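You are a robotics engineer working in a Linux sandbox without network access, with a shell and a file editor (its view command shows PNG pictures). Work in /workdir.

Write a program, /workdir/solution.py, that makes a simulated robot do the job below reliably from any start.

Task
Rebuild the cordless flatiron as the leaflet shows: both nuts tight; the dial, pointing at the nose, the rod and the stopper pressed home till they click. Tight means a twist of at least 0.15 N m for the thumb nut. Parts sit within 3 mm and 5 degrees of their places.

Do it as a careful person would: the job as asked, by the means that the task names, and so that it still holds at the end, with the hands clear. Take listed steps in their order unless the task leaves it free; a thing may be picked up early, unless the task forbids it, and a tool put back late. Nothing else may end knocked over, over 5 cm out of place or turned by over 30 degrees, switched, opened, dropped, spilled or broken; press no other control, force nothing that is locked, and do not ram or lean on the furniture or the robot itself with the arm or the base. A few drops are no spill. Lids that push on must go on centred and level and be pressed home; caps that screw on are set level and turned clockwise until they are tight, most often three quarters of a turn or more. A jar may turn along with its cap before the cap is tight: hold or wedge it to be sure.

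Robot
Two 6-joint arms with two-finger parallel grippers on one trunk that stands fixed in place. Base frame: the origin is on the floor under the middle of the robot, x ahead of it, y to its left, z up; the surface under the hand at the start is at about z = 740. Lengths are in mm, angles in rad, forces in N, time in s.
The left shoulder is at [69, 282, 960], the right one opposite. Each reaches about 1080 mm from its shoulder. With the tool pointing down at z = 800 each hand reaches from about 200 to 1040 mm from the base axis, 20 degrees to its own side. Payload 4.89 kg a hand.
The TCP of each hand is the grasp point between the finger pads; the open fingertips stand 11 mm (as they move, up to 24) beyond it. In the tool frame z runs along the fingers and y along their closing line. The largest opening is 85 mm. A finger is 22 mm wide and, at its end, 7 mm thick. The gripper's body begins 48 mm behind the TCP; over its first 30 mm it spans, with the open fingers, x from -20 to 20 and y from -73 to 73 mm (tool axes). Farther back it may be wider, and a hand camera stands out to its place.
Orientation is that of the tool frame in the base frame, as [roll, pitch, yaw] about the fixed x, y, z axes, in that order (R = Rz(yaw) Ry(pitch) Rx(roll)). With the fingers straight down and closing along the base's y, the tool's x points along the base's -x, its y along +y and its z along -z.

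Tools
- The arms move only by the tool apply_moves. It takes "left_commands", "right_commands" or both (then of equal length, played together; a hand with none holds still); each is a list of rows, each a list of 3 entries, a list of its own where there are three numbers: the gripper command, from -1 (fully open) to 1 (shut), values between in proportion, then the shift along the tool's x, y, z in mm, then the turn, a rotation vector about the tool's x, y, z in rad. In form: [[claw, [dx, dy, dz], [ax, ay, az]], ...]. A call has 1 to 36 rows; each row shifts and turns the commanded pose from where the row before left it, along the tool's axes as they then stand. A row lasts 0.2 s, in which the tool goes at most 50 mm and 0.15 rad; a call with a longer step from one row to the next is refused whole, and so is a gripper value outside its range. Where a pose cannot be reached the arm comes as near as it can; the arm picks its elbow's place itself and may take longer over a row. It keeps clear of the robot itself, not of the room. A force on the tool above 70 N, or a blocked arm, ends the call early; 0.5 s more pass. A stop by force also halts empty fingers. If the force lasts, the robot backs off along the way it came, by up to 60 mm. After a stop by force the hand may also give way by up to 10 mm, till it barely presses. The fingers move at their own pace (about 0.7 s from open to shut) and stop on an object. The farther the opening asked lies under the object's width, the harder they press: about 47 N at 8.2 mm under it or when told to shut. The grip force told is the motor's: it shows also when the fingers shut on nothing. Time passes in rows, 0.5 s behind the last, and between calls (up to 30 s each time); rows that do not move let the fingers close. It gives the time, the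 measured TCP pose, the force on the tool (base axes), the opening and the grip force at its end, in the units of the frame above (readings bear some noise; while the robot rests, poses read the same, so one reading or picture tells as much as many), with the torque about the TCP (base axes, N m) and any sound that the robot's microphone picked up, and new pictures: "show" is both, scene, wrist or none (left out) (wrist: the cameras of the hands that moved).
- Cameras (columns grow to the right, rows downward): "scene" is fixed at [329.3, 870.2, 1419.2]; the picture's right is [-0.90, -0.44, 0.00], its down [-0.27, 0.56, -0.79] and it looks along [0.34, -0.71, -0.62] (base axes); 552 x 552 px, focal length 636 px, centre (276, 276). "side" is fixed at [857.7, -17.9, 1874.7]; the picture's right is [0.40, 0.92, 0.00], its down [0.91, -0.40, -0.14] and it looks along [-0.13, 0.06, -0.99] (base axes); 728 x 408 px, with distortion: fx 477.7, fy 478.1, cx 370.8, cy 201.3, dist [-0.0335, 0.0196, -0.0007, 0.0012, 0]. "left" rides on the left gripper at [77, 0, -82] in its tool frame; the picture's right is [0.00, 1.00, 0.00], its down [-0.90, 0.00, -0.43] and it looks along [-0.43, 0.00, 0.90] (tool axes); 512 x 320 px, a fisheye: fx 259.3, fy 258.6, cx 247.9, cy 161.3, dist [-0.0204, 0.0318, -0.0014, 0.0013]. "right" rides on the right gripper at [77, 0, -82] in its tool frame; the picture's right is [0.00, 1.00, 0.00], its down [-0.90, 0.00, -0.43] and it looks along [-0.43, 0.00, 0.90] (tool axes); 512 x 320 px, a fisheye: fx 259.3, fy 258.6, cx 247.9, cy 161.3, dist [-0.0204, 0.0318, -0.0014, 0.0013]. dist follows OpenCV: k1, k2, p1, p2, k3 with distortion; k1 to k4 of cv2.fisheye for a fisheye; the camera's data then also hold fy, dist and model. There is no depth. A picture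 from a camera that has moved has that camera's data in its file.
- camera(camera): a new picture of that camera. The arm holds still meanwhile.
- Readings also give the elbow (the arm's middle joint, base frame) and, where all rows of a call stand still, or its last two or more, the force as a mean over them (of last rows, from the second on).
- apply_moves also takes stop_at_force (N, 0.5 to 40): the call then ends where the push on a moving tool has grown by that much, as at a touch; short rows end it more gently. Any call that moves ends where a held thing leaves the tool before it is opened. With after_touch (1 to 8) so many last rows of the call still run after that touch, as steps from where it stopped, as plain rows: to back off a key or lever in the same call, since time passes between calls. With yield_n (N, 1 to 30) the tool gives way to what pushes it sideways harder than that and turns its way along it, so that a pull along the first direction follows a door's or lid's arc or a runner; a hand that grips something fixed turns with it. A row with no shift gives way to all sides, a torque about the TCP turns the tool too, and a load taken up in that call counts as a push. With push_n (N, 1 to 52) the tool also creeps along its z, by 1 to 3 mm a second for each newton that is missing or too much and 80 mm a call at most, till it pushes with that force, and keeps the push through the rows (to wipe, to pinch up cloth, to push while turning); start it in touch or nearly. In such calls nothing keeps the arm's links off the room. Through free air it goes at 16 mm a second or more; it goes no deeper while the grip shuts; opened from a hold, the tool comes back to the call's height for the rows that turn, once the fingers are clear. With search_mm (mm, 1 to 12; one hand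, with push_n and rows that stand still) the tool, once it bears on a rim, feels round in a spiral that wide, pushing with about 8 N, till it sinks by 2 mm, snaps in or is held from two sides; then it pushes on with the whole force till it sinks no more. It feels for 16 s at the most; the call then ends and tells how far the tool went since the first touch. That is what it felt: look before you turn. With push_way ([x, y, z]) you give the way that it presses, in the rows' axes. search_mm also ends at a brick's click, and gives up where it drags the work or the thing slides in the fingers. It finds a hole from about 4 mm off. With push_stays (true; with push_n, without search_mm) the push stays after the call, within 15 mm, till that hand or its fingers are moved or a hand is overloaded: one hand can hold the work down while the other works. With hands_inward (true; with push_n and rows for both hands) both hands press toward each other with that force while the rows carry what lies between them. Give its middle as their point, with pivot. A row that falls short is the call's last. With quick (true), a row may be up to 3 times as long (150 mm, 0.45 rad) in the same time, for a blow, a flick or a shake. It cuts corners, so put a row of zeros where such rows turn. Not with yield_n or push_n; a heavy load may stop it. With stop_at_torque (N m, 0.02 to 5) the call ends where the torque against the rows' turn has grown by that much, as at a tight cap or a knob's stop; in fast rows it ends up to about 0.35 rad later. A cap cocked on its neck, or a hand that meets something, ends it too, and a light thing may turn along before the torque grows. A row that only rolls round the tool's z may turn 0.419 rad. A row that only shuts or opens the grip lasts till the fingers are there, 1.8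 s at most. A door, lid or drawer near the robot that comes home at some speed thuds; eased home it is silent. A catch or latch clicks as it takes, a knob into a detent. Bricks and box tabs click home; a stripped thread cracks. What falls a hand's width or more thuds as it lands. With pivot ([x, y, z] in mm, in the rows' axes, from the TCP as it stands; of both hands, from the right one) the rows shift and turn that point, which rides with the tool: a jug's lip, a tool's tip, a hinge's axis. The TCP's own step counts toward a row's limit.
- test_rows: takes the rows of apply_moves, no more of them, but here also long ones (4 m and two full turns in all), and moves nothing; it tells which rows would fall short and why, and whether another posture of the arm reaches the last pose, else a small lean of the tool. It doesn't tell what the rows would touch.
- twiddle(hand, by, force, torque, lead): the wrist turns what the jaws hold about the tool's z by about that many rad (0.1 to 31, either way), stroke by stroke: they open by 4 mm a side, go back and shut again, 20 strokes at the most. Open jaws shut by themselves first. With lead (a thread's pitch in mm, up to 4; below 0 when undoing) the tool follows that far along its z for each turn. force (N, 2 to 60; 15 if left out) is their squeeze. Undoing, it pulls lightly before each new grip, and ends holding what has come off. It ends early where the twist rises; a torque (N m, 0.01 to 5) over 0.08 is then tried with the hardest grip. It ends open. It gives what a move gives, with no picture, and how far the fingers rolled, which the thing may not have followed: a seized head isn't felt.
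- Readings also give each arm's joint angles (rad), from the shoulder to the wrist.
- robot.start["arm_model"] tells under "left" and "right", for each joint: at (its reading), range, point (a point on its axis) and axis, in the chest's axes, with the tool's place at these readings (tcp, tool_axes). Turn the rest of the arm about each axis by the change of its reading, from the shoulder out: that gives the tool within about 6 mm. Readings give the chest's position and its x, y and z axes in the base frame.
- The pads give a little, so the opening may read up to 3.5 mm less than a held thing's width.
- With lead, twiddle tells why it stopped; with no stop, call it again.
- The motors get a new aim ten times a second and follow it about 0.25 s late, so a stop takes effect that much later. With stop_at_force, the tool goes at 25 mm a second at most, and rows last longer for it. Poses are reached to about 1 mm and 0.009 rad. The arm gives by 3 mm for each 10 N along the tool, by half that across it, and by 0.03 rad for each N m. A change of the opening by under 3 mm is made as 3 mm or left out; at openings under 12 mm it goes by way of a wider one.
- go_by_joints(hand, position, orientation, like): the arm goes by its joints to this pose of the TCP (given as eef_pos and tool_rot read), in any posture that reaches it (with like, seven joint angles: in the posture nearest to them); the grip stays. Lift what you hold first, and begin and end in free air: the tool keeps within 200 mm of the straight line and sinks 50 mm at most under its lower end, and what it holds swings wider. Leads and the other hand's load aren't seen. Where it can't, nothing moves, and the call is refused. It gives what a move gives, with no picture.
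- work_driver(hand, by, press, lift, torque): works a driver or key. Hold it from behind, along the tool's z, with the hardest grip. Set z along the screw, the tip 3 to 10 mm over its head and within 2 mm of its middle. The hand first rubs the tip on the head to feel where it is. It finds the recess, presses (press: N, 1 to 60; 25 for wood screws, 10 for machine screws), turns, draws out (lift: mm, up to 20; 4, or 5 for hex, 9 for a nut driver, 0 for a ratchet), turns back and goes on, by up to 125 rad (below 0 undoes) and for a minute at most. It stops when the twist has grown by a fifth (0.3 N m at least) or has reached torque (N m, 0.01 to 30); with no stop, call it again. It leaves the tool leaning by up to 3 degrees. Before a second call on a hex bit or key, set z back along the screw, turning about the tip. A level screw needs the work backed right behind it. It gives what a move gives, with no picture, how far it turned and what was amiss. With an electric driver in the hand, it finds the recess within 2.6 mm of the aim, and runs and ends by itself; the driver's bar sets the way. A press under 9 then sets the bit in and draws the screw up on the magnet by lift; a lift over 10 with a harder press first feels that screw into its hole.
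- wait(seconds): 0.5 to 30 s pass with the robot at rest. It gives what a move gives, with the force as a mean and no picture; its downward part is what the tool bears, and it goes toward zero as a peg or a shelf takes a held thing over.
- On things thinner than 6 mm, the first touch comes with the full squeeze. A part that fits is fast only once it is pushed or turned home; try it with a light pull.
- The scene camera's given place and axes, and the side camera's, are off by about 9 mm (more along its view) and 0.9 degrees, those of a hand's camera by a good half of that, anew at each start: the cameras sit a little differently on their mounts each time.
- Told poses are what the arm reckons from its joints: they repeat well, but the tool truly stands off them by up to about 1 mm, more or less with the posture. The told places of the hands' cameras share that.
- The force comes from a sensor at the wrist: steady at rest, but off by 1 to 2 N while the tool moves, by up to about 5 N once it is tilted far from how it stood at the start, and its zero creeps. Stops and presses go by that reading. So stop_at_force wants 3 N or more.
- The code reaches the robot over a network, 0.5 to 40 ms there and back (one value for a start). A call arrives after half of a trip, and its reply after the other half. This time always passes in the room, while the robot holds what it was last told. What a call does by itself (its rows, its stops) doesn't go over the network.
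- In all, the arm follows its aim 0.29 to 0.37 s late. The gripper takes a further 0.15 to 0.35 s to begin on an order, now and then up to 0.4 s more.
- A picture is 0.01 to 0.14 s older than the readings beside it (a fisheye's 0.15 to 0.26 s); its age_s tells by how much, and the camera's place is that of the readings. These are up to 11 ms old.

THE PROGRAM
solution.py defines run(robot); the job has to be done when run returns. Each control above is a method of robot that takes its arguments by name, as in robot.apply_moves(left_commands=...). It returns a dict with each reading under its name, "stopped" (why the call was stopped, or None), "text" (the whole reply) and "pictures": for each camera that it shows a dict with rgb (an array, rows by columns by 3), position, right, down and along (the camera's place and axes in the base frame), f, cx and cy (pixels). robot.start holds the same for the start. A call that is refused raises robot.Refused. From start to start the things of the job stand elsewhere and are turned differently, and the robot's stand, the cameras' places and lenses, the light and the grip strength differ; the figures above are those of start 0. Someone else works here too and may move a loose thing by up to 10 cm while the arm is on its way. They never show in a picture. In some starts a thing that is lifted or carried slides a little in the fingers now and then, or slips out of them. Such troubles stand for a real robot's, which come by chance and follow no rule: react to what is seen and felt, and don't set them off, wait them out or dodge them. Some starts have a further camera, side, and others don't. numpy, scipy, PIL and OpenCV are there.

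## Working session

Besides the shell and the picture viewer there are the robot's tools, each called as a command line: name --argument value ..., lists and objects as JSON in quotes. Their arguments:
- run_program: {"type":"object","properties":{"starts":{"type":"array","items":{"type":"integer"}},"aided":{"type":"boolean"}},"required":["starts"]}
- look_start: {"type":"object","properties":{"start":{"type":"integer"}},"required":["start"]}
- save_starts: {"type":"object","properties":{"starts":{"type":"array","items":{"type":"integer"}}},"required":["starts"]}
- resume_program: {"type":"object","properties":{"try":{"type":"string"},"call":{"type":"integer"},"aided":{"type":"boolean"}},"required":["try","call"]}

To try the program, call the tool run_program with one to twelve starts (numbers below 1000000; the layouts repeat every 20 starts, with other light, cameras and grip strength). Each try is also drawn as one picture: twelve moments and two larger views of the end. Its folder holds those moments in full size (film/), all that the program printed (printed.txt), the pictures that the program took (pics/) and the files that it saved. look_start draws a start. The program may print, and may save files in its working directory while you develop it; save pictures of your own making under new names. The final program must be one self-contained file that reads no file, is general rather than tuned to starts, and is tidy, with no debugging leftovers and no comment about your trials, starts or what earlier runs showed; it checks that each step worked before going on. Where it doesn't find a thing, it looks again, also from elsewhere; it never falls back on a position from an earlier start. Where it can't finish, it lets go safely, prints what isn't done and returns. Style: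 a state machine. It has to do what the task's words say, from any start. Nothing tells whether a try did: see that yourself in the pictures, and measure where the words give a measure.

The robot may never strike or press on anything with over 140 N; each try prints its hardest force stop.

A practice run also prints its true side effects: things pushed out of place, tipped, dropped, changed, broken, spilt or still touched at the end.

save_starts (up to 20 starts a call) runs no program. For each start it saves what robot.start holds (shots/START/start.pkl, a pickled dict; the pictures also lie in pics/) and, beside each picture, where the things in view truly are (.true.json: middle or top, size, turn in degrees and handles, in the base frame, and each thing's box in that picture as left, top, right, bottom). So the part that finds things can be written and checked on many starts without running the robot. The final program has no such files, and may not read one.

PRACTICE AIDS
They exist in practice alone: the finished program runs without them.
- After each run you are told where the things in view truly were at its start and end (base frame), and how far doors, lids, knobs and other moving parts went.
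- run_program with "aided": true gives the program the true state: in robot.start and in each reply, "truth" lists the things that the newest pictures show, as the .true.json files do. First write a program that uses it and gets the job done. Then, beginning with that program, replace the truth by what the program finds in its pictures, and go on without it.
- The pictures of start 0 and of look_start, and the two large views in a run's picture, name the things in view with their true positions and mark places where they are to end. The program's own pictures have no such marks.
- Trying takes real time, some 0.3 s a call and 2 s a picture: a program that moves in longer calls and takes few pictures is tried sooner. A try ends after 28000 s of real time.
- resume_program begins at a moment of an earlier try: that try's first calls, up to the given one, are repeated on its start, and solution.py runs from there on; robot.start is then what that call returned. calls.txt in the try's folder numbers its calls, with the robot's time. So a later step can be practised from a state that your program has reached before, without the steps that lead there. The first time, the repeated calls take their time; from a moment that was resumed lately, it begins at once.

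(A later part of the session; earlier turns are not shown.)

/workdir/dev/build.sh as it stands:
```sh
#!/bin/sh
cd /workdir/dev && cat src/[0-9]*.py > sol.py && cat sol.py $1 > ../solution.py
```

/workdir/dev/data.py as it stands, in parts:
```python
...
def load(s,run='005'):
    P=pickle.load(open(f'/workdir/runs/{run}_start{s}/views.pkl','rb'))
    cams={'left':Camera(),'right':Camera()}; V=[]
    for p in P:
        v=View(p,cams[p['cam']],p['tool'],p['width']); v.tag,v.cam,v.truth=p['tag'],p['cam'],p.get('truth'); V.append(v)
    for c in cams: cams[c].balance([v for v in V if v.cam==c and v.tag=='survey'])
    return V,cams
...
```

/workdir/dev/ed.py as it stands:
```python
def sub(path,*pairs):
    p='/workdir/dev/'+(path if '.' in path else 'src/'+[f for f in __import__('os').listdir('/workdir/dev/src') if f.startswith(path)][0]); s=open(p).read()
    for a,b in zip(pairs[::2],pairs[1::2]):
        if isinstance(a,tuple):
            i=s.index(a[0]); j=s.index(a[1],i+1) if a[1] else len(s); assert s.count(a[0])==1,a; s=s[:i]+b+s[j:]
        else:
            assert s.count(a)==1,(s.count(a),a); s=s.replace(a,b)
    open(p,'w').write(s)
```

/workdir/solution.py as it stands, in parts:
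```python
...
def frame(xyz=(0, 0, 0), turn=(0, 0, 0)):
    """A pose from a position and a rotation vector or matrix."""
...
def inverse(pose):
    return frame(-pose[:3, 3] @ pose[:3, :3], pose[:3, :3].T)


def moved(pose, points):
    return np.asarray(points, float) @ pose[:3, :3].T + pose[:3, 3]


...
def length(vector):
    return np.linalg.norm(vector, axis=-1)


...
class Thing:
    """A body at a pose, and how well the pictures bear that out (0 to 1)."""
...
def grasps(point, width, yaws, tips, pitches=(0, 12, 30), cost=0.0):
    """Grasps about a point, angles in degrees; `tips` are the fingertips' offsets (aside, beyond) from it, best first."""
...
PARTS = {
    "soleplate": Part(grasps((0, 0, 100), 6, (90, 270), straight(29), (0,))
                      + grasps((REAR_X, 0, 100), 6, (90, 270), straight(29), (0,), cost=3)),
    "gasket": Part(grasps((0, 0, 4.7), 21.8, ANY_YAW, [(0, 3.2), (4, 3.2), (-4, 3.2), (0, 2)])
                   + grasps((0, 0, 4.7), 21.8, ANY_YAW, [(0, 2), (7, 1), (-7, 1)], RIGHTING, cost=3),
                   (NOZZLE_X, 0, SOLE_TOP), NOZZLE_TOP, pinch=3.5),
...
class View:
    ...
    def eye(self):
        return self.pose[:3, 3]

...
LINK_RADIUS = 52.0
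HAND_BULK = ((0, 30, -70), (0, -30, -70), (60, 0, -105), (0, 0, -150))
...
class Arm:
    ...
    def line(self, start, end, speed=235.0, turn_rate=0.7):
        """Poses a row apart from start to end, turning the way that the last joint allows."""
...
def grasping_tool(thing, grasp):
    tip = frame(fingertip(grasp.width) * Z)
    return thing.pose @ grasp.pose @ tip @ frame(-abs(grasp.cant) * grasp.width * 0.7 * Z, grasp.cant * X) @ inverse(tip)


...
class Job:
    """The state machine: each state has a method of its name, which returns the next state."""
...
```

```bash
cd /workdir/dev && tail -n +271 src/70_job.py
```

```text
        if name not in room.things:
            return State.SEARCH
        self.use(self.arm_for(room.things[name].centre))
        step.close_ups = self.look_at(room.things[name])
        room.follow_trays(step.close_ups, room.things[name].centre)
        room.refresh(step.close_ups, name)
        return State.PLAN if room.measure(name, step.close_ups, step.fallen) else State.SEARCH

    def seat_goals(self):
        return [(0, pose) for pose in alike(self.name, self.seat)]

    def staging_goals(self):
        """Lists of poses in which to lay the part down for a better grasp, the most useful first."""
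        kind = KINDS[self.name]
        wish, space = (STAGING_PLACE * np.array([1, self.arm.outward]), 90) if self.room.built else (WORK_PLACE, 125)
        spot = self.room.free_spot(self.name, wish, space)
        tiers = [(kind.rests[0], (0, 15, -15, 30, -30))] + [(rest, range(-180, 180, 15)) for rest in kind.rests + kind.upsets]
        for rest, yaws in tiers:
            yield [(abs(yaw) / 15 + above, pose) for yaw in yaws for above in (0, 3, 6)
                   for pose in alike(self.name, resting(kind.shape, rest, yaw * DEG, spot + above * Z))]

    def plan(self):
        """Picks a grasp that serves to mount the part or to lay it down better; failing that, a way to push it free."""
        room, step = self.room, self.step
        untried = [grasp for grasp in self.part.grasps if not any(map(grasp.resembles, step.spurned))]
        plans = [(State.SET_DOWN, untried, goals) for goals in self.staging_goals()]
        if room.built and (step.on_iron or room.lies_plainly(self.name)):
            direct = [grasp for grasp in untried if grasp.pitch in self.part.mount_pitches]
            plans.insert(0, (State.MOUNT, direct, self.seat_goals()))
        for ignore in ((), self.to_do):
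            for step.purpose, candidates, goals in plans if ignore or len(step.spurned) < 2 else ():
                step.grasp = choose_grasp(room, self.arm, self.name, candidates, goals, ignore)
                if step.grasp:
                    return State.GRIP
            step.push = None if step.on_iron else choose_nudge(room, self.arm, self.name, ignore)
            if step.push:
                return State.NUDGE
        step.spurned = ()
        raise Setback(f"the fingers cannot get at the {self.name}")

    def nudge(self):
        """Pushes the part gently away from whatever keeps the fingers from it."""
        arm, step, thing = self.arm, self.step, self.room.things[self.name]
        start, end = step.push
        step.tries, step.spurned = step.tries + 1, ()
        arm.set_opening(0)
        self.go(shifted(start, 25 * Z))
        arm.home_in(start)
        if not arm.lower(start[2, 3], 20, 5):
            arm.slide(end, 12, stop_at_force=6)
            thing.pose = shifted(thing.pose, (arm.aim - start)[:3, 3])
            arm.slide(shifted(arm.aim, 4 * unit((start - end)[:3, 3])))
        self.withdraw(arm)
        return State.FIND

    def grip(self):
        """Picks the part up, having made sure at the last moment that it is still there."""
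        arm, room, name, step = self.arm, self.room, self.name, self.step
        thing, grasp, spurned = room.things[name], step.grasp, step.spurned
        step.spurned += (grasp,)
        tool = grasping_tool(thing, grasp)
        above = shifted(tool, (thing.corners[:, 2].max() - tool[2, 3] + 45) * Z)
        view = self.look(above)
        room.refresh([view], name)
        again = room.refit(name, [view], room.others(name))
        if gap(again.pose, thing.pose)[0] > 4 or again.score < 0.55 * thing.score:
            step.spurned = spurned
            raise Setback(f"the {name} has moved")
        thing = room.refit(name, step.close_ups + [view], room.others(name), (3, 2))
        tool = grasping_tool(thing, grasp)
        opening = leeway(room, arm, tool, grasp.width, (name,))[0]
        arm.set_opening(opening)
        above = shifted(tool, (above[2, 3] - tool[2, 3] - 8) * Z)
        arm.slide(above)
        arm.home_in(above)
        if arm.lower(tool[2, 3], 25, 7) and arm.tool[2, 3] > tool[2, 3] + 1.5:
            raise Setback(f"the fingers met something on their way to the {name}")
        if arm.set_opening(grasp.width - self.part.pinch) or abs(arm.width + 1 - grasp.width) > 5:
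            arm.set_opening(opening)
            raise Setback(f"the fingers did not close on the {name}")
        step.hold = inverse(grasp.pose) if grasp.cant else inverse(arm.tool) @ thing.pose
        step.spurned, step.second_go = (), False
        arm.load = Thing(room.things.pop(name).shape, step.hold)
        if self.withdraw(arm) or not self.holding:
            raise Setback(f"the {name} did not come up")
        return step.purpose

    def release_pose(self, goal_lists):
        """The tool pose that puts the held part at a goal of the first list that allows it."""
        for goals in goal_lists:
            tool = choose_release(self.room, self.arm, self.name, inverse(self.arm.load.pose), self.step.grasp.width,
                                  [(cost, shifted(goal, 2 * Z)) for cost, goal in goals])[1]
            if tool is not None:
                return shifted(tool, -2 * Z)
        raise Setback(f"the {self.name} sits too badly in the fingers")

    def set_down(self):
        """Lays the part on a free place of the table."""
        arm, tool = self.arm, self.release_pose(self.staging_goals())
        self.step.tries += 1
        self.go(shifted(tool, 22 * Z))
        arm.lower(tool[2, 3] + 2, 15, 5)
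        self.confirm_hold()
        arm.bear_down(4)
        self.let_go()
        return State.FIND if self.room.built else State.CHECK

    def mount(self):
        """Measures the iron and the part in the fingers, then lowers the one onto the other."""
        arm, part = self.arm, self.part
        first_go, self.step.second_go = not self.step.second_go, False
        tool = self.release_pose([self.seat_goals()])
        turn = inverse(self.seat) @ tool @ arm.load.pose
        on_table, aside = shifted(tool, -part.seat[2] * Z), arm.aim[1, 3] - tool[1, 3]
        side, travel = np.copysign(1, aside), part.entry - part.seat[2]
        views = self.look_from_first([shifted(on_table, (0, side * 160, height)) for height in range(50, 200, 25)], 20)
        views += self.look_at(self.iron, viewpoints_beside(shifted(on_table, (STUD_TOP + 20) * Z), side), 1)
        self.locate_iron(views)
        hover = max(travel + 14, STUD_TOP - 15 - part.seat[2])
        views.append(self.look(shifted(self.seat @ turn @ inverse(arm.load.pose), hover * Z)))
        self.locate_iron(views)
        tool = self.seat @ turn @ inverse(arm.load.pose)
        above = shifted(tool, (travel + 5) * Z)
        arm.slide(above, 30)
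        arm.home_in(above)
        arm.clicked, seated = False, tool[2, 3]
        for height, speed in ((max(travel - 7, 2), 6), (2, 25)):
            self.confirm_hold()
            if arm.aim[2, 3] > seated + height + 1 and arm.lower(seated + height, speed, 9):
                break
        self.confirm_hold()
        arm.bear_down(7)
        if self.holding and arm.tool[2, 3] > seated + part.slack:
            arm.bear_down(12, search_mm=4)
            self.confirm_hold()
            arm.bear_down(7)
        self.confirm_hold()
        if arm.tool[2, 3] > seated + part.slack:
            self.step.second_go = first_go
            raise Setback(f"the {self.name} did not go down into its place")
        self.let_go()
        return State.CHECK

    def press(self):
        """Presses the part home with the shut fingertips, no harder than it takes to make it click."""
        arm, top = self.arm, moved(self.seat, KINDS[self.name].shape.high[2] * Z)
        tool = tool_pose(top + fingertip(0) * Z, yaw_of(self.iron.pose))
        self.withdraw(arm)
        arm.set_opening(0)
        self.go(shifted(tool, 14 * Z))
        arm.lower(tool[2, 3] + 4, 15, 4)
        for force in (15, 26, 38, 52):
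            arm.bear_down(force, 5)
            if arm.clicked:
                break
        self.step.fast = arm.clicked
        self.withdraw(arm)
        if not self.step.fast:
            raise Setback(f"the {self.name} did not click")
        return State.CHECK

    def screw(self):
        """Turns the nut clockwise until it is tight, while the other hand keeps the iron from turning along."""
        arm, helper, width = self.arm, self.arm.partner, self.step.grasp.width
        tool = tool_pose(self.seat[:3, 3] + (fingertip(width) + 4) * Z, yaw_of(self.iron.pose))
        self.go(shifted(tool, 30 * Z))
        arm.set_opening(width + 12)
        arm.home_in(tool)
        away = np.sign(REAR_X / 2 - self.part.seat[0]) * self.seat[:3, 0]
        with self.room.including(Thing(TURNING_HAND, self.seat)):
            brace = shifted(choose_brace(self.room, helper, self.seat[:3, 3] + BRACE_DISTANCE * away, away), 14 * Z)
            helper.set_opening(0)
            self.go(brace @ frame(-60 * Z), helper)
            helper.slide(brace, 100, settle=2)
            helper.lower(brace[2, 3] - 11, 20, 5)
            if helper.bear_down(15, push_stays=True) or abs(helper.tool[2, 3] + 15 - brace[2, 3]) > 6:
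                raise Setback("the steadying hand did not come to rest on the handle")
            for _ in range(6):
                if arm.lower(tool[2, 3], 25, 6):
                    raise Setback(f"the fingers did not get around the {self.name}")
                report = arm.twiddle(by=25, force=15, torque=NUT_TORQUE, lead=THREAD_PITCH)
                self.step.fast = "rose to the torque asked for" in report
                if "stopped" in report:
                    break
            helper.rise(14)
            helper.slide(brace @ frame(-60 * Z))
            self.park(helper)
        helper.set_opening(FULL_OPENING)
        self.withdraw(arm)
        if not self.step.fast:
            raise Setback(f"the {self.name} did not get tight")
        return State.CHECK

    def check(self):
        """Looks whether the part sits in its place, and sends it on to be made fast or to be set on anew."""
        room, name, step, part = self.room, self.name, self.step, self.part
        if self.room.built:
            room.things[name] = Thing(KINDS[name].shape, self.seat)
            step.close_ups = self.look_at(room.things[name])
            with suppress(Setback):
                self.locate_iron(step.close_ups)
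            seen = room.things[name] = self.find_on_iron(step.close_ups)
            aside, above, askew = misplacement(name, seen.pose, self.seat)
            if seen.score < 0.45 or aside > 6:
                step.on_iron, step.fallen = step.fast, True
                del room.things[name]
                raise Setback(f"the {name} does not show on the iron")
            if step.fast and (above > 3 or askew > 5 * DEG):
                raise Setback(f"the {name} is fast, but not in its place")
            if not step.fast and (above > part.slack + 0.5 or askew > part.play):
                step.tries, step.on_iron = step.tries + 1, True
                return State.PLAN
            if part.fastening and not step.fast:
                return State[part.fastening.upper()]
            del room.things[name]
        elif not room.measure(name, self.look_at(self.iron)):
            raise Setback("the soleplate is not where it was put")
        else:
            room.bare |= room.on_tray(GRID)
        self.room.built += (self.to_do.pop(0),)
        self.iron.shape, self.step = assembled(self.room.built), Step()
        return State.FIND if self.to_do else State.FINISH

    def recover(self):
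        """Gets the hands out of whatever went wrong and picks the state from which to go on."""
        arm, step = self.arm, self.step
        if arm.load and not self.holding:
            self.let_go()
            self.room.note(self.name, None)
            step.fallen = True
        elif arm.load and step.failed is State.SET_DOWN:
            self.put_down_here()
        self.withdraw(arm.partner)
        self.withdraw(arm)
        if self.uncalibrated:
            return State.SURVEY
        self.park(arm.partner)
        if arm.load:
            return State.MOUNT if step.second_go else State.SET_DOWN
        return State.CHECK if step.on_iron else State.FIND

    def finish(self):
        """Lays down what is still held, takes the hands clear and tells what, if anything, is left undone."""
        for lay_down in (self.set_down, self.put_down_here):
            with suppress(Setback, self.robot.Refused):
                if self.arm.load:
                    lay_down()
        for arm in self.arms:
            with suppress(Setback, self.robot.Refused):
                self.withdraw(arm)
                self.park(arm)
        if self.to_do:
            print(f"Not done: {', '.join(self.to_do)} ({self.step.trouble}).")
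        else:
            print("The iron is rebuilt: both nuts are tight; the dial, the stopper and the rod have clicked.")
        return State.DONE


def run(robot):
    Job(robot).run()
```

```bash
cd /workdir/dev && awk 'length>120 {print FILENAME": "FNR": "length": "$0}' src/*.py; sh build.sh; python - <<'E'
import ast,re,collections
s=open('/workdir/solution.py').read(); t=ast.parse(s)
names=collections.Counter(re.findall(r'[A-Za-z_]\w*',s))
defs=set()
for n in ast.walk(t):
    if isinstance(n,(ast.FunctionDef,ast.ClassDef)): defs.add(n.name)
    if isinstance(n,ast.Name) and isinstance(n.ctx,ast.Store): defs.add(n.id)
    if isinstance(n,ast.Attribute) and isinstance(n.ctx,ast.Store): defs.add(n.attr)
    if isinstance(n,ast.alias): defs.add(n.asname or n.name)
    if isinstance(n,ast.arg): defs.add(n.arg)
print([d for d in defs if names[d]<2])
# unused locals / args
for f in ast.walk(t):
    if isinstance(f,ast.FunctionDef):
        st={n.id for n in ast.walk(f) if isinstance(n,ast.Name) and isinstance(n.ctx,ast.Store)}|{a.arg for a in ast.walk(f) if isinstance(a,ast.arg)}
        ld={n.id for n in ast.walk(f) if isinstance(n,ast.Name) and isinstance(n.ctx,ast.Load)}
        if st-ld-{'self','_'}: print(f.name,st-ld)
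st={n.attr for n in ast.walk(t) if isinstance(n,ast.Attribute) and isinstance(n.ctx,ast.Store)}
ld={n.attr for n in ast.walk(t) if isinstance(n,ast.Attribute) and isinstance(n.ctx,ast.Load)}
print(st-ld)
E
```

```text
src/25_parts.py: 26: 122:     """Grasps about a point, angles in degrees; `tips` are the fingertips' offsets (aside, beyond) from it, best first."""
src/30_vision.py: 79: 122:         for thing, margin in [(near, 2.0) for near in (self.fingers, *self.carried)] + [(other, 0.0) for other in others]:
src/40_arm.py: 86: 126:         mine, theirs = (np.concatenate([points for points in (moved(pose, HAND_BULK), arm.links(pose)) if points is not None])
src/60_planning.py: 48: 121:     return thing.pose @ grasp.pose @ tip @ frame(-abs(grasp.cant) * grasp.width * 0.7 * Z, grasp.cant * X) @ inverse(tip)
src/70_job.py: 287: 126:         tiers = [(kind.rests[0], (0, 15, -15, 30, -30))] + [(rest, range(-180, 180, 15)) for rest in kind.rests + kind.upsets]
['survey', 'plan', 'recover', 'SCREW', 'PRESS', 'search', 'grip', 'finish']
set()
```

```bash
cd /workdir/dev && python - <<'E'
from ed import sub
sub('25','''    """Grasps about a point, angles in degrees; `tips` are the fingertips' offsets (aside, beyond) from it, best first."""''',
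'''    """Grasps about a point, angles in degrees; `tips` are the fingertips' offsets (aside, beyond), best first."""''')
sub('30','''        for thing, margin in [(near, 2.0) for near in (self.fingers, *self.carried)] + [(other, 0.0) for other in others]:
''','''        nearby = [(thing, 2.0) for thing in (self.fingers, *self.carried)]
        for thing, margin in nearby + [(other, 0.0) for other in others]:
''')
sub('40',('    def room_to_partner(self, tool):','    def line(self'),'''    def bulk(self, tool):
        """Points within the hand and, if the pose is in reach, within the arm."""
        hand, links = moved(tool, HAND_BULK), self.links(tool)
        return hand if links is None else np.concatenate([hand, links])

    def room_to_partner(self, tool):
        """How far this arm, at that pose, stays from the other one."""
        return length(self.bulk(tool)[:, None] - self.partner.bulk(self.partner.aim)).min() - 2 * LINK_RADIUS

''')
sub('60','''    return thing.pose @ grasp.pose @ tip @ frame(-abs(grasp.cant) * grasp.width * 0.7 * Z, grasp.cant * X) @ inverse(tip)
''','''    cant = frame(-abs(grasp.cant) * grasp.width * 0.7 * Z, grasp.cant * X)
    return thing.pose @ grasp.pose @ tip @ cant @ inverse(tip)
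''')
sub('70','''        tiers = [(kind.rests[0], (0, 15, -15, 30, -30))] + [(rest, range(-180, 180, 15)) for rest in kind.rests + kind.upsets]
''','''        tiers = [(kind.rests[0], (0, 15, -15, 30, -30))]
        tiers += [(rest, range(-180, 180, 15)) for rest in kind.rests + kind.upsets]
''')
E
sh build.sh; awk 'length>120' ../solution.py | wc -l; cd .. && python -c "
import solution,pickle,glob
p=sorted(glob.glob('shots/*/start.pkl'))[0]
class R: pass
r=R(); r.start=pickle.load(open(p,'rb')); r.Refused=Exception
j=solution.Job(r); print(j.arm.room_to_partner(j.arm.aim))
import numpy as np
t=solution.Thing(solution.NUT,np.eye(4)); print(solution.grasping_tool(t,solution.PARTS['front nut'].grasps[1]).round(2))
"; grep -n -i -E "truth|open\(|pickle|import os|start [0-9]|trial" solution.py; cp -r dev/src dev/src_014; rm -rf __pycache__
```

```text
0
312.4860228735303
[[-1.    0.    0.    0.  ]
 [ 0.    0.98 -0.17  4.2 ]
 [ 0.   -0.17 -0.98 29.66]
 [ 0.    0.    0.    1.  ]]
```

run_program --starts '[500,501,502,503,504,505,506,507,508,509,510,511]' --aided false

```text
start 500: the program ran to its end; ended at 1145 s after 537 calls; force stops 0; side effects: none; picture: runs/014_start500/film.png
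truly, at the start (base frame, mm): soleplate middle [755.0, 92.0, 795.0], turned -172.0 degrees; steam gasket middle [698.0, -230.0, 751.0], turned 9.0 degrees; iron skirt middle [782.0, 363.0, 759.0], turned 16.0 degrees; water tank middle [687.0, 455.0, 773.0], turned 16.0 degrees; heel block middle [660.0, 545.0, 767.0], turned -43.0 degrees; iron handle middle [891.0, -202.0, 754.0], turned -78.0 degrees; thermostat dial middle [750.0, -166.0, 752.0], turned -78.0 degrees; thumb nut middle [665.0, -84.0, 748.0], turned 87.0 degrees; thumb nut middle [828.0, -216.0, 754.0], turned -78.0 degrees; anti-scale rod middle [739.0, -276.0, 754.0], turned 40.0 degrees; filler stopper middle [681.0, -275.0, 757.0], turned 168.0 degrees; fittings tray middle [793.0, -223.0, 753.0], turned -78.0 degrees
truly, at the end (base frame, mm): soleplate middle [589.0, 58.0, 795.0], turned -1.0 degrees; steam gasket middle [570.0, 59.0, 755.0], turned 12.0 degrees; iron skirt middle [591.0, 58.0, 763.0], turned -1.0 degrees; water tank middle [539.0, 60.0, 797.0], turned -2.0 degrees; heel block middle [689.0, 56.0, 797.0], turned -1.0 degrees; iron handle middle [615.0, 58.0, 833.0], turned -1.0 degrees; thermostat dial middle [628.0, 57.0, 777.0], turned -1.0 degrees; thumb nut middle [688.0, 56.0, 849.0], turned -28.0 degrees; thumb nut middle [541.0, 59.0, 849.0], turned -103.0 degrees; anti-scale rod middle [570.0, 59.0, 831.0], turned 169.0 degrees; filler stopper middle [510.0, 61.0, 801.0], turned -34.0 degrees
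The iron is rebuilt: both nuts are tight; the dial, the stopper and the rod have clicked.

start 501: the program ran to its end; ended at 1157 s after 508 calls; force stops 0; side effects: none; picture: runs/014_start501/film.png
truly, at the start (base frame, mm): soleplate middle [727.0, 29.0, 795.0], turned 12.0 degrees; steam gasket middle [560.0, -293.0, 750.0], turned 134.0 degrees; iron skirt middle [725.0, 261.0, 759.0], turned 22.0 degrees; water tank middle [621.0, 343.0, 773.0], turned 22.0 degrees; heel block middle [732.0, 482.0, 767.0], turned -1.0 degrees; iron handle middle [835.0, -313.0, 754.0], turned -78.0 degrees; thermostat dial middle [679.0, -273.0, 752.0], turned 159.0 degrees; thumb nut middle [771.0, -410.0, 754.0], turned -167.0 degrees; thumb nut middle [679.0, -380.0, 754.0], turned -62.0 degrees; anti-scale rod middle [750.0, -376.0, 754.0], turned -51.0 degrees; filler stopper middle [621.0, -422.0, 755.0], turned -79.0 degrees; fittings tray middle [737.0, -332.0, 753.0], turned -78.0 degrees; housing tray middle [706.0, 307.0, 745.0], turned -68.0 degrees
truly, at the end (base frame, mm): soleplate middle [602.0, 2.0, 795.0], turned 1.0 degrees; steam gasket middle [582.0, 3.0, 755.0], turned 151.0 degrees; iron skirt middle [603.0, 3.0, 763.0], turned 1.0 degrees; water tank middle [552.0, 2.0, 797.0], turned 0.0 degrees; heel block middle [701.0, 4.0, 797.0], turned 1.0 degrees; iron handle middle [628.0, 3.0, 833.0], turned 1.0 degrees; thermostat dial middle [641.0, 3.0, 777.0], turned 2.0 degrees; thumb nut middle [554.0, 2.0, 849.0], turned -169.0 degrees; thumb nut middle [701.0, 3.0, 849.0], turned 124.0 degrees; anti-scale rod middle [583.0, 3.0, 831.0], turned -171.0 degrees; filler stopper middle [523.0, 2.0, 801.0], turned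 135.0 degrees; housing tray middle [706.0, 307.0, 745.0], turned -68.0 degrees
The iron is rebuilt: both nuts are tight; the dial, the stopper and the rod have clicked.

start 502: the program ran to its end; ended at 421 s after 210 calls; force stops 0; side effects: none; picture: runs/014_start502/film.png
truly, at the start (base frame, mm): soleplate middle [589.0, -43.0, 795.0], turned -173.0 degrees; steam gasket middle [529.0, -492.0, 751.0], turned 54.0 degrees; iron skirt middle [639.0, 218.0, 759.0], turned 13.0 degrees; water tank middle [548.0, 315.0, 773.0], turned 13.0 degrees; heel block middle [575.0, 446.0, 767.0], turned 76.0 degrees; iron handle middle [730.0, -339.0, 754.0], turned -78.0 degrees; thermostat dial middle [566.0, -284.0, 752.0], turned -165.0 degrees; thumb nut middle [579.0, -329.0, 754.0], turned 15.0 degrees; thumb nut middle [671.0, -429.0, 754.0], turned -72.0 degrees; anti-scale rod middle [556.0, -487.0, 756.0], turned 70.0 degrees; filler stopper middle [503.0, -408.0, 755.0], turned -77.0 degrees; housing tray middle [626.0, 267.0, 745.0], turned -77.0 degrees; fittings tray middle [632.0, -360.0, 753.0], turned -78.0 degrees
truly, at the end (base frame, mm): soleplate middle [596.0, -15.0, 795.0], turned -3.0 degrees; steam gasket middle [540.0, -474.0, 751.0], turned 48.0 degrees; iron skirt middle [639.0, 218.0, 759.0], turned 13.0 degrees; water tank middle [548.0, 315.0, 773.0], turned 13.0 degrees; heel block middle [575.0, 446.0, 767.0], turned 76.0 degrees; iron handle middle [730.0, -339.0, 754.0], turned -78.0 degrees; thermostat dial middle [566.0, -284.0, 752.0], turned -165.0 degrees; thumb nut middle [579.0, -329.0, 754.0], turned 15.0 degrees; thumb nut middle [671.0, -429.0, 754.0], turned -72.0 degrees; anti-scale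 rod middle [561.0, -488.0, 756.0], turned -11.0 degrees; filler stopper middle [503.0, -408.0, 755.0], turned -76.0 degrees; fittings tray middle [632.0, -359.0, 753.0], turned -78.0 degrees; housing tray middle [626.0, 267.0, 745.0], turned -77.0 degrees; pink napkin middle [355.0, 681.0, 760.0], its own corners [[352.0, 669.0, 740.0], [341.0, 628.0, 741.0], [415.0, 624.0, 741.0], [378.0, 756.0, 741.0]], 20% lying open; yellow napkin middle [544.0, 638.0, 754.0], its own corners [[605.0, 729.0, 752.0], [556.0, 674.0, 741.0], [474.0, 529.0, 742.0], [518.0, 703.0, 741.0]], 29% lying open
Not done: gasket, skirt, dial, heel block, tank, handle, front nut, rear nut, stopper, rod (the fingers met something on their way to the gasket).

start 503: the program ran to its end; ended at 1045 s after 442 calls; force stops 0; side effects: none; picture: runs/014_start503/film.png
truly, at the start (base frame, mm): soleplate middle [786.0, -41.0, 795.0], turned -12.0 degrees; steam gasket middle [720.0, -266.0, 751.0], turned -74.0 degrees; iron skirt middle [844.0, 261.0, 759.0], turned 12.0 degrees; water tank middle [755.0, 360.0, 773.0], turned 12.0 degrees; heel block middle [740.0, 475.0, 767.0], turned 39.0 degrees; iron handle middle [932.0, -278.0, 754.0], turned -74.0 degrees; thermostat dial middle [803.0, -320.0, 752.0], turned -53.0 degrees; thumb nut middle [698.0, -183.0, 748.0], turned 84.0 degrees; thumb nut middle [996.0, -239.0, 748.0], turned 10.0 degrees; anti-scale rod middle [786.0, -439.0, 756.0], turned 58.0 degrees; filler stopper middle [731.0, -405.0, 757.0], turned 118.0 degrees
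truly, at the end (base frame, mm): soleplate middle [601.0, 0.0, 795.0], turned -1.0 degrees; steam gasket middle [582.0, 1.0, 755.0], turned -57.0 degrees; iron skirt middle [602.0, 0.0, 763.0], turned -1.0 degrees; water tank middle [551.0, 0.0, 797.0], turned -1.0 degrees; heel block middle [700.0, -1.0, 797.0], turned -1.0 degrees; iron handle middle [627.0, 0.0, 833.0], turned 0.0 degrees; thermostat dial middle [640.0, 0.0, 777.0], turned 0.0 degrees; thumb nut middle [553.0, 1.0, 849.0], turned 110.0 degrees; thumb nut middle [700.0, -1.0, 849.0], turned -100.0 degrees; anti-scale rod middle [786.0, -439.0, 756.0], turned 106.0 degrees; filler stopper middle [731.0, -405.0, 757.0], turned 118.0 degrees
Not done: stopper, rod (no clear way for the right arm).

start 504: the program ran to its end; ended at 1107 s after 484 calls; force stops 0; side effects: none; picture: runs/014_start504/film.png
truly, at the start (base frame, mm): soleplate middle [713.0, 103.0, 795.0], turned 12.0 degrees; steam gasket middle [635.0, -391.0, 745.0], turned 92.0 degrees; iron skirt middle [732.0, 311.0, 759.0], turned 7.0 degrees; water tank middle [652.0, 418.0, 773.0], turned 7.0 degrees; heel block middle [729.0, 451.0, 773.0], turned -28.0 degrees; iron handle middle [884.0, -237.0, 754.0], turned -78.0 degrees; thermostat dial middle [764.0, -254.0, 752.0], turned -92.0 degrees; thumb nut middle [728.0, -127.0, 748.0], turned -150.0 degrees; thumb nut middle [796.0, -158.0, 754.0], turned 164.0 degrees; anti-scale rod middle [828.0, -285.0, 754.0], turned -121.0 degrees; filler stopper middle [664.0, -336.0, 757.0], turned -119.0 degrees; housing tray middle [725.0, 361.0, 745.0], turned -83.0 degrees; fittings tray middle [786.0, -257.0, 753.0], turned -78.0 degrees
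truly, at the end (base frame, mm): soleplate middle [603.0, 1.0, 795.0], turned -1.0 degrees; iron skirt middle [604.0, 1.0, 763.0], turned -1.0 degrees; water tank middle [553.0, 3.0, 797.0], turned -2.0 degrees; heel block middle [702.0, -1.0, 797.0], turned -1.0 degrees; iron handle middle [629.0, 1.0, 833.0], turned -1.0 degrees; thermostat dial middle [642.0, 1.0, 777.0], turned -1.0 degrees; thumb nut middle [702.0, -1.0, 849.0], turned -142.0 degrees; thumb nut middle [555.0, 2.0, 849.0], turned 109.0 degrees; anti-scale rod middle [583.0, 2.0, 831.0], turned 171.0 degrees; filler stopper middle [523.0, 4.0, 801.0], turned -77.0 degrees
The iron is rebuilt: both nuts are tight; the dial, the stopper and the rod have clicked.

start 505: the program ran to its end; ended at 1240 s after 580 calls; force stops 0; side effects: none; picture: runs/014_start505/film.png
truly, at the start (base frame, mm): soleplate middle [727.0, -50.0, 795.0], turned 113.0 degrees; steam gasket middle [646.0, -369.0, 751.0], turned -3.0 degrees; iron skirt middle [765.0, 220.0, 759.0], turned -179.0 degrees; water tank middle [672.0, 432.0, 767.0], turned -15.0 degrees; heel block middle [790.0, 326.0, 773.0], turned 50.0 degrees; iron handle middle [874.0, -351.0, 754.0], turned -82.0 degrees; thermostat dial middle [724.0, -388.0, 752.0], turned 20.0 degrees; thumb nut middle [714.0, -274.0, 754.0], turned 37.0 degrees; thumb nut middle [802.0, -394.0, 754.0], turned 71.0 degrees; anti-scale rod middle [808.0, -469.0, 754.0], turned 143.0 degrees; filler stopper middle [665.0, -417.0, 755.0], turned 84.0 degrees; fittings tray middle [775.0, -365.0, 753.0], turned -82.0 degrees; housing tray middle [769.0, 246.0, 745.0], turned -90.0 degrees
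truly, at the end (base frame, mm): soleplate middle [604.0, -5.0, 795.0], turned 2.0 degrees; steam gasket middle [584.0, -6.0, 755.0], turned -2.0 degrees; iron skirt middle [605.0, -5.0, 763.0], turned 2.0 degrees; water tank middle [554.0, -7.0, 797.0], turned 2.0 degrees; heel block middle [703.0, -2.0, 797.0], turned 3.0 degrees; iron handle middle [630.0, -4.0, 833.0], turned 2.0 degrees; thermostat dial middle [643.0, -4.0, 777.0], turned 2.0 degrees; thumb nut middle [703.0, -2.0, 849.0], turned -1.0 degrees; thumb nut middle [556.0, -7.0, 849.0], turned 66.0 degrees; anti-scale rod middle [584.0, -6.0, 831.0], turned 174.0 degrees; filler stopper middle [524.0, -8.0, 801.0], turned -27.0 degrees
The iron is rebuilt: both nuts are tight; the dial, the stopper and the rod have clicked.

start 506: the program ran to its end; ended at 1241 s after 576 calls; force stops 0; side effects: none; picture: runs/014_start506/film.png
truly, at the start (base frame, mm): soleplate middle [651.0, 66.0, 795.0], turned -16.0 degrees; steam gasket middle [652.0, -281.0, 751.0], turned -12.0 degrees; iron skirt middle [721.0, 312.0, 759.0], turned 8.0 degrees; water tank middle [639.0, 416.0, 773.0], turned 8.0 degrees; heel block middle [688.0, 531.0, 767.0], turned 160.0 degrees; iron handle middle [837.0, -228.0, 754.0], turned -76.0 degrees; thermostat dial middle [710.0, -260.0, 752.0], turned 73.0 degrees; thumb nut middle [759.0, -180.0, 754.0], turned -76.0 degrees; thumb nut middle [774.0, -243.0, 754.0], turned -76.0 degrees; anti-scale rod middle [706.0, -389.0, 756.0], turned -79.0 degrees; filler stopper middle [642.0, -384.0, 755.0], turned 1.0 degrees; housing tray middle [713.0, 361.0, 745.0], turned -82.0 degrees; fittings tray middle [740.0, -252.0, 753.0],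 turned -76.0 degrees
truly, at the end (base frame, mm): soleplate middle [602.0, -2.0, 795.0], turned 0.0 degrees; steam gasket middle [582.0, -2.0, 755.0], turned 34.0 degrees; iron skirt middle [603.0, -2.0, 763.0], turned 0.0 degrees; water tank middle [552.0, -2.0, 797.0], turned -1.0 degrees; heel block middle [701.0, -2.0, 797.0], turned -180.0 degrees; iron handle middle [628.0, -2.0, 833.0], turned 0.0 degrees; thermostat dial middle [641.0, -2.0, 777.0], turned 0.0 degrees; thumb nut middle [701.0, -2.0, 849.0], turned 92.0 degrees; thumb nut middle [554.0, -2.0, 849.0], turned -109.0 degrees; anti-scale rod middle [582.0, -2.0, 831.0], turned 129.0 degrees; filler stopper middle [522.0, -1.0, 801.0], turned 59.0 degrees
The iron is rebuilt: both nuts are tight; the dial, the stopper and the rod have clicked.

start 507: the program ran to its end; ended at 1193 s after 537 calls; force stops 0; side effects: none; picture: runs/014_start507/film.png
truly, at the start (base frame, mm): soleplate middle [652.0, 158.0, 795.0], turned -8.0 degrees; steam gasket middle [548.0, -237.0, 751.0], turned 51.0 degrees; iron skirt middle [671.0, 364.0, 759.0], turned 7.0 degrees; water tank middle [590.0, 469.0, 773.0], turned 8.0 degrees; heel block middle [670.0, 507.0, 773.0], turned 135.0 degrees; iron handle middle [770.0, -179.0, 754.0], turned -77.0 degrees; thermostat dial middle [601.0, -143.0, 752.0], turned -156.0 degrees; thumb nut middle [724.0, -289.0, 754.0], turned -103.0 degrees; thumb nut middle [661.0, -111.0, 754.0], turned -145.0 degrees; anti-scale rod middle [684.0, -250.0, 754.0], turned -98.0 degrees; filler stopper middle [571.0, -331.0, 755.0], turned 51.0 degrees; fittings tray middle [673.0, -202.0, 753.0], turned -77.0 degrees; housing tray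 middle [663.0, 414.0, 745.0], turned -82.0 degrees
truly, at the end (base frame, mm): soleplate middle [588.0, 51.0, 795.0], turned 0.0 degrees; steam gasket middle [569.0, 52.0, 755.0], turned 35.0 degrees; iron skirt middle [589.0, 51.0, 763.0], turned -1.0 degrees; water tank middle [538.0, 52.0, 797.0], turned -1.0 degrees; heel block middle [687.0, 50.0, 797.0], turned 0.0 degrees; iron handle middle [614.0, 52.0, 833.0], turned 0.0 degrees; thermostat dial middle [627.0, 51.0, 777.0], turned 0.0 degrees; thumb nut middle [687.0, 50.0, 849.0], turned 174.0 degrees; thumb nut middle [540.0, 52.0, 849.0], turned -174.0 degrees; anti-scale rod middle [569.0, 52.0, 831.0], turned -172.0 degrees; filler stopper middle [509.0, 52.0, 801.0], turned -136.0 degrees; housing tray middle [663.0, 414.0, 745.0], turned -82.0 degrees; fittings tray middle [673.0, -202.0, 753.0], turned -77.0 degrees
The iron is rebuilt: both nuts are tight; the dial, the stopper and the rod have clicked.

start 508: the program ran to its end; ended at 1153 s after 501 calls; force stops 0; side effects: none; picture: runs/014_start508/film.png
truly, at the start (base frame, mm): soleplate middle [824.0, -28.0, 795.0], turned 13.0 degrees; steam gasket middle [736.0, -354.0, 751.0], turned -4.0 degrees; iron skirt middle [844.0, 261.0, 759.0], turned 12.0 degrees; water tank middle [755.0, 360.0, 773.0], turned 12.0 degrees; heel block middle [740.0, 514.0, 767.0], turned -169.0 degrees; iron handle middle [930.0, -277.0, 754.0], turned -73.0 degrees; thermostat dial middle [755.0, -174.0, 746.0], turned 8.0 degrees; thumb nut middle [802.0, -326.0, 754.0], turned 120.0 degrees; thumb nut middle [792.0, -379.0, 754.0], turned -57.0 degrees; anti-scale rod middle [866.0, -318.0, 754.0], turned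 -154.0 degrees; filler stopper middle [753.0, -304.0, 755.0], turned -2.0 degrees
truly, at the end (base frame, mm): soleplate middle [603.0, 2.0, 795.0], turned 0.0 degrees; steam gasket middle [584.0, 2.0, 755.0], turned 100.0 degrees; iron skirt middle [605.0, 2.0, 763.0], turned 0.0 degrees; water tank middle [553.0, 2.0, 797.0], turned 0.0 degrees; heel block middle [703.0, 2.0, 797.0], turned 180.0 degrees; iron handle middle [630.0, 2.0, 833.0], turned 0.0 degrees; thermostat dial middle [642.0, 2.0, 777.0], turned 0.0 degrees; thumb nut middle [555.0, 2.0, 849.0], turned 145.0 degrees; thumb nut middle [702.0, 2.0, 849.0], turned 123.0 degrees; anti-scale rod middle [584.0, 2.0, 831.0], turned 170.0 degrees; filler stopper middle [524.0, 2.0, 801.0], turned 63.0 degrees
The iron is rebuilt: both nuts are tight; the dial, the stopper and the rod have clicked.

start 509: the program ran to its end; ended at 1180 s after 536 calls; force stops 0; side effects: none; picture: runs/014_start509/film.png
truly, at the start (base frame, mm): soleplate middle [653.0, 18.0, 795.0], turned 145.0 degrees; steam gasket middle [561.0, -358.0, 751.0], turned 170.0 degrees; iron skirt middle [694.0, 261.0, 759.0], turned 12.0 degrees; water tank middle [729.0, 406.0, 773.0], turned -168.0 degrees; heel block middle [567.0, 455.0, 767.0], turned 12.0 degrees; iron handle middle [776.0, -311.0, 754.0], turned -78.0 degrees; thermostat dial middle [623.0, -267.0, 752.0], turned 5.0 degrees; thumb nut middle [678.0, -316.0, 754.0], turned -109.0 degrees; thumb nut middle [631.0, -338.0, 754.0], turned -174.0 degrees; anti-scale rod middle [710.0, -435.0, 756.0], turned 94.0 degrees; filler stopper middle [580.0, -387.0, 755.0], turned -156.0 degrees; fittings tray middle [678.0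, -332.0, 753.0], turned -78.0 degrees; housing tray middle [683.0, 310.0, 745.0], turned -78.0 degrees
truly, at the end (base frame, mm): soleplate middle [600.0, 2.0, 795.0], turned 1.0 degrees; steam gasket middle [580.0, 1.0, 755.0], turned -93.0 degrees; iron skirt middle [601.0, 2.0, 763.0], turned 1.0 degrees; water tank middle [549.0, 1.0, 797.0], turned 1.0 degrees; heel block middle [699.0, 4.0, 797.0], turned 1.0 degrees; iron handle middle [626.0, 2.0, 833.0], turned 1.0 degrees; thermostat dial middle [639.0, 2.0, 777.0], turned 1.0 degrees; thumb nut middle [552.0, 1.0, 849.0], turned -129.0 degrees; thumb nut middle [699.0, 3.0, 849.0], turned 73.0 degrees; anti-scale rod middle [580.0, 1.0, 831.0], turned -134.0 degrees; filler stopper middle [520.0, 0.0, 801.0], turned 158.0 degrees; fittings tray middle [678.0, -332.0, 753.0], turned -78.0 degrees; housing tray middle [683.0, 310.0, 745.0], turned -78.0 degrees
The iron is rebuilt: both nuts are tight; the dial, the stopper and the rod have clicked.

start 510: the program ran to its end; ended at 1285 s after 600 calls; force stops 0; side effects: none; picture: runs/014_start510/film.png
truly, at the start (base frame, mm): soleplate middle [625.0, -21.0, 795.0], turned -4.0 degrees; steam gasket middle [580.0, -358.0, 751.0], turned -70.0 degrees; iron skirt middle [683.0, 260.0, 759.0], turned -15.0 degrees; water tank middle [728.0, 533.0, 767.0], turned -132.0 degrees; heel block middle [753.0, 366.0, 773.0], turned -65.0 degrees; iron handle middle [764.0, -313.0, 754.0], turned -84.0 degrees; thermostat dial middle [593.0, -290.0, 752.0], turned 68.0 degrees; thumb nut middle [535.0, -236.0, 754.0], turned 10.0 degrees; thumb nut middle [686.0, -266.0, 754.0], turned -168.0 degrees; anti-scale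 rod middle [643.0, -434.0, 754.0], turned 134.0 degrees; filler stopper middle [544.0, -433.0, 755.0], turned -61.0 degrees; housing tray middle [695.0, 309.0, 745.0], turned -105.0 degrees; fittings tray middle [665.0, -322.0, 753.0], turned -84.0 degrees
truly, at the end (base frame, mm): soleplate middle [600.0, -2.0, 795.0], turned -1.0 degrees; steam gasket middle [581.0, -2.0, 755.0], turned 44.0 degrees; iron skirt middle [601.0, -2.0, 763.0], turned 0.0 degrees; water tank middle [550.0, -2.0, 797.0], turned 0.0 degrees; heel block middle [700.0, -3.0, 797.0], turned -180.0 degrees; iron handle middle [626.0, -2.0, 833.0], turned 0.0 degrees; thermostat dial middle [639.0, -2.0, 777.0], turned 0.0 degrees; thumb nut middle [699.0, -3.0, 849.0], turned -74.0 degrees; thumb nut middle [552.0, -2.0, 849.0], turned 166.0 degrees; anti-scale rod middle [643.0, -434.0, 754.0], turned 134.0 degrees; filler stopper middle [294.0, -71.0, 749.0], turned -107.0 degrees; fittings tray middle [665.0, -322.0, 753.0], turned -84.0 degrees; housing tray middle [695.0, 309.0, 745.0], turned -105.0 degrees
Not done: stopper, rod (the fingers met something on their way to the stopper).

start 511: the program ran to its end; ended at 1091 s after 492 calls; force stops 0; side effects: none; picture: runs/014_start511/film.png
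truly, at the start (base frame, mm): soleplate middle [646.0, 52.0, 795.0], turned -23.0 degrees; steam gasket middle [576.0, -297.0, 751.0], turned -104.0 degrees; iron skirt middle [646.0, 310.0, 759.0], turned 15.0 degrees; water tank middle [553.0, 405.0, 773.0], turned 15.0 degrees; heel block middle [689.0, 440.0, 773.0], turned -75.0 degrees; iron handle middle [780.0, -239.0, 754.0], turned -78.0 degrees; thermostat dial middle [629.0, -239.0, 752.0], turned -152.0 degrees; thumb nut middle [708.0, -363.0, 754.0], turned -123.0 degrees; thumb nut middle [642.0, -126.0, 748.0], turned 98.0 degrees; anti-scale rod middle [674.0, -292.0, 754.0], turned -51.0 degrees; filler stopper middle [545.0, -428.0, 749.0], turned 33.0 degrees; fittings tray middle [682.0, -260.0, 753.0], turned -78.0 degrees; housing tray middle [633.0, 358.0, 745.0], turned -75.0 degrees
truly, at the end (base frame, mm): soleplate middle [601.0, 3.0, 795.0], turned -2.0 degrees; steam gasket middle [581.0, 4.0, 755.0], turned -60.0 degrees; iron skirt middle [603.0, 4.0, 763.0], turned -2.0 degrees; water tank middle [551.0, 6.0, 797.0], turned -3.0 degrees; heel block middle [701.0, -1.0, 797.0], turned 178.0 degrees; iron handle middle [627.0, 2.0, 833.0], turned -2.0 degrees; thermostat dial middle [640.0, 2.0, 777.0], turned -1.0 degrees; thumb nut middle [553.0, 5.0, 849.0], turned -138.0 degrees; thumb nut middle [700.0, 0.0, 849.0], turned 94.0 degrees; anti-scale rod middle [582.0, 4.0, 831.0], turned -173.0 degrees; filler stopper middle [522.0, 7.0, 801.0], turned 75.0 degrees; housing tray middle [633.0, 358.0, 745.0], turned -75.0 degrees; fittings tray middle [682.0, -260.0, 753.0], turned -78.0 degrees
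The iron is rebuilt: both nuts are tight; the dial, the stopper and the rod have clicked.
```

```bash
cd /workdir/runs; ls 014_start502 014_start502/pics | head -100 | tr '\n' ' '; echo; sed -n 60,110p 014_start502/calls.txt | cut -c1-260
```

```text
014_start502: calls.txt film film.png pics printed.txt solution.py  014_start502/pics: 000_left.json 000_left.png 000_right.json 000_right.png 000_scene.json 000_scene.png 000_side.json 000_side.png 003_left.json 003_left.png 006_left.json 006_left.png 008_left.json 008_left.png 010_left.json 010_left.png 013_left.json 013_left.png 016_right.json 016_right.png 019_right.json 019_right.png 021_right.json 021_right.png 023_right.json 023_right.png 026_right.json 026_right.png 029_right.json 029_right.png 031_right.json 031_right.png 034_right.json 034_right.png 036_right.json 036_right.png 039_right.json 039_right.png 041_right.json 041_right.png 045_left.json 045_left.png 048_left.json 048_left.png 050_left.json 050_left.png 053_left.json 053_left.png 055_left.json 055_left.png 058_left.json 058_left.png 062_right.json 062_right.png 065_right.json 065_right.png 067_right.json 067_right.png 087_right.json 087_right.png 090_right.json 090_right.png 092_right.json 092_right.png 095_right.json 095_right.png 097_right.json 097_right.png 108_right.json 108_right.png 110_right.json 110_right.png 121_right.json 121_right.png 123_right.json 123_right.png 126_right.json 126_right.png 133_right.json 133_right.png 136_right.json 136_right.png 144_right.json 144_right.png 146_right.json 146_right.png 149_right.json 149_right.png 156_right.json 156_right.png 158_right.json 
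60 110.1 s apply_moves
61 111.6 s apply_moves
62 113.0 s apply_moves
63 118.6 s apply_moves
64 120.8 s apply_moves
65 122.1 s apply_moves
66 123.8 s apply_moves
67 125.4 s apply_moves
68 127.3 s apply_moves
69 129.0 s apply_moves
70 129.1 s camera
71 132.8 s apply_moves
72 132.9 s camera
73 137.2 s apply_moves
74 137.3 s camera
75 140.1 s apply_moves
76 140.1 s camera
77 145.0 s apply_moves
78 145.1 s camera
79 147.0 s apply_moves
80 147.9 s apply_moves
81 149.4 s apply_moves
82 151.5 s apply_moves
83 152.9 s apply_moves
84 154.2 s apply_moves
85 155.9 s apply_moves
86 157.8 s apply_moves
87 157.8 s camera
88 160.6 s apply_moves
89 160.7 s camera
90 167.1 s apply_moves
91 168.6 s apply_moves
92 170.7 s apply_moves
93 173.5 s apply_moves
94 174.4 s apply_moves
95 175.8 s apply_moves
96 177.5 s apply_moves
97 179.2 s apply_moves
98 179.2 s camera
99 183.2 s apply_moves
100 183.2 s camera
101 195.0 s apply_moves
102 195.0 s camera
103 196.9 s apply_moves
104 197.8 s apply_moves
105 199.1 s apply_moves
106 200.2 s apply_moves
107 202.0 s apply_moves
108 203.7 s apply_moves
109 203.7 s camera
110 206.5 s apply_moves
```

```bash
cd /workdir/runs; tail -25 014_start503/calls.txt | cut -c1-260; ls 014_start503/pics | tail -20 | tr '\n' ' '; cat ../dev/rv.py
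```

```text
418 1010.4 s apply_moves
419 1010.4 s camera
420 1012.5 s apply_moves
421 1013.6 s apply_moves
422 1014.5 s apply_moves
423 1015.4 s apply_moves
424 1016.3 s apply_moves
425 1018.4 s apply_moves
426 1019.9 s apply_moves
427 1021.2 s apply_moves
428 1024.2 s apply_moves
429 1025.5 s apply_moves
430 1027.4 s apply_moves
431 1028.7 s apply_moves
432 1030.6 s apply_moves
433 1031.9 s apply_moves
434 1033.4 s apply_moves
435 1034.9 s apply_moves
436 1036.4 s apply_moves
437 1037.9 s apply_moves
438 1039.3 s apply_moves
439 1040.8 s apply_moves
440 1042.3 s apply_moves
441 1043.8 s apply_moves
442 1045.3 s apply_moves
425_right.json 425_right.png 427_right.json 427_right.png 454_right.json 454_right.png 456_right.json 456_right.png 458_right.json 458_right.png 460_right.json 460_right.png 462_right.json 462_right.png 465_right.json 465_right.png 467_right.json 467_right.png 469_right.json 469_right.png from viz import *
import sys,glob
def runviews(run,s):
    P=pickle.load(open(glob.glob(f'/workdir/runs/{int(run):03d}_start{s}/views.pkl')[0],'rb')); V={}
    for p in P:
        c=Camera(); c.mount,c.cast=p['mount'],p['cast']; p['rgb']=cv2.imdecode(p['rgb'],-1); v=View(p,c,p['tool'],p['width']); v.p=p
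        v.things={n:Thing(FITTINGS_TRAY if f else assembled(p['built']) if n=='soleplate' and p['built'] else KINDS[p['name'] if n=='passing' else n].shape,T,sc) for n,(T,sc,f) in p['things'].items()}
        v.load=None if p['load'] is None else Thing(KINDS[p['name']].shape,p['tool']@p['load'])
        V[p['n']]=v
    return V
def draw(v,things=None,k=1.):
    im=cv2.resize((255*(v.rgb/255.)**.8).astype(np.uint8),None,fx=k,fy=k,interpolation=cv2.INTER_CUBIC)
    if things is None: things=[t for n,t in v.things.items() if n not in('leaflet',)+TRAYS]+([v.load] if v.load else [])
    for t in things:
        pts,px,n,sz,sure=outline(v,t); ok=v.shows(pts+1.5*unit(v.eye-pts),[o for o in things if o is not t])&sure
        for q in (px[ok]+.5)*k-.5: cv2.circle(im,(int(q[0]*16),int(q[1]*16)),10,(255,0,0),-1,cv2.LINE_AA,4)
    cv2.putText(im,f"{v.p['n']} {v.p['state']} {v.p['name']}",(3,14),0,.5,(0,255,0),1,cv2.LINE_AA); return im
if __name__=='__main__':
    ims=[]
    for a in sys.argv[2:]:
        s,ns=a.split(':'); V=runviews(sys.argv[1],s)
        for r in ns.split(','):
            lo,hi=(list(map(int,r.split('-')))*2)[:2]; ims+=[draw(v) for n,v in V.items() if lo<=n<=hi]
    sheet(ims,min(3,len(ims)))
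```

```bash
cd /workdir/runs; cat > ../dev/pv.py <<'E'
import sys,glob,cv2,numpy as np,os
ims=[]
for a in sys.argv[2:]:
    s,ns=a.split(':')
    for r in ns.split(','):
        lo,hi=(list(map(int,r.split('-')))*2)[:2]
        for f in sorted(glob.glob(f'/workdir/runs/{int(sys.argv[1]):03d}_start{s}/pics/*t.png')):
            n=int(os.path.basename(f).split('_')[0])
            if lo<=n<=hi:
                im=cv2.imread(f); cv2.putText(im,f'{s} {os.path.basename(f)[:-4]}',(3,14),0,.5,(0,255,0),1,cv2.LINE_AA); ims.append(im)
c=3
while len(ims)%c: ims.append(ims[0]*0)
cv2.imwrite('/workdir/m.png',np.vstack([np.hstack(ims[i:i+c]) for i in range(0,len(ims),c)]))
E
python ../dev/pv.py 14 502:90-136; ls 014_start502/pics/*t.png | wc -l; ls 014_start510/pics/*t.png | tail -45 | xargs -n1 basename | tr '\n' ' '; cat 014_start502/pics/090_right.json
```

```text
60
430_right.png 441_right.png 443_right.png 469_right.png 471_right.png 473_right.png 475_right.png 477_right.png 490_right.png 492_right.png 494_right.png 497_right.png 499_right.png 512_right.png 514_right.png 516_right.png 526_right.png 528_right.png 530_right.png 540_right.png 542_right.png 544_right.png 551_right.png 553_right.png 559_right.png 561_right.png 564_right.png 566_right.png 568_right.png 570_right.png 572_right.png 574_right.png 577_right.png 587_right.png 589_right.png 601_right.png 603_right.png 605_right.png 613_right.png 615_right.png 628_right.png 630_right.png 632_right.png 642_right.png 644_right.png {"position": [430.8, -11.3, 1014.5], "right": [0.0016, 1.0, -0.0005], "down": [0.9038, -0.0012, 0.4279], "along": [0.4279, -0.0012, -0.9038], "f": 259.3, "cx": 247.9, "cy": 161.3, "fy": 258.6, "dist": [-0.0204, 0.0318, -0.0014, 0.0013], "model": "fisheye", "age_s": 0.186}
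```

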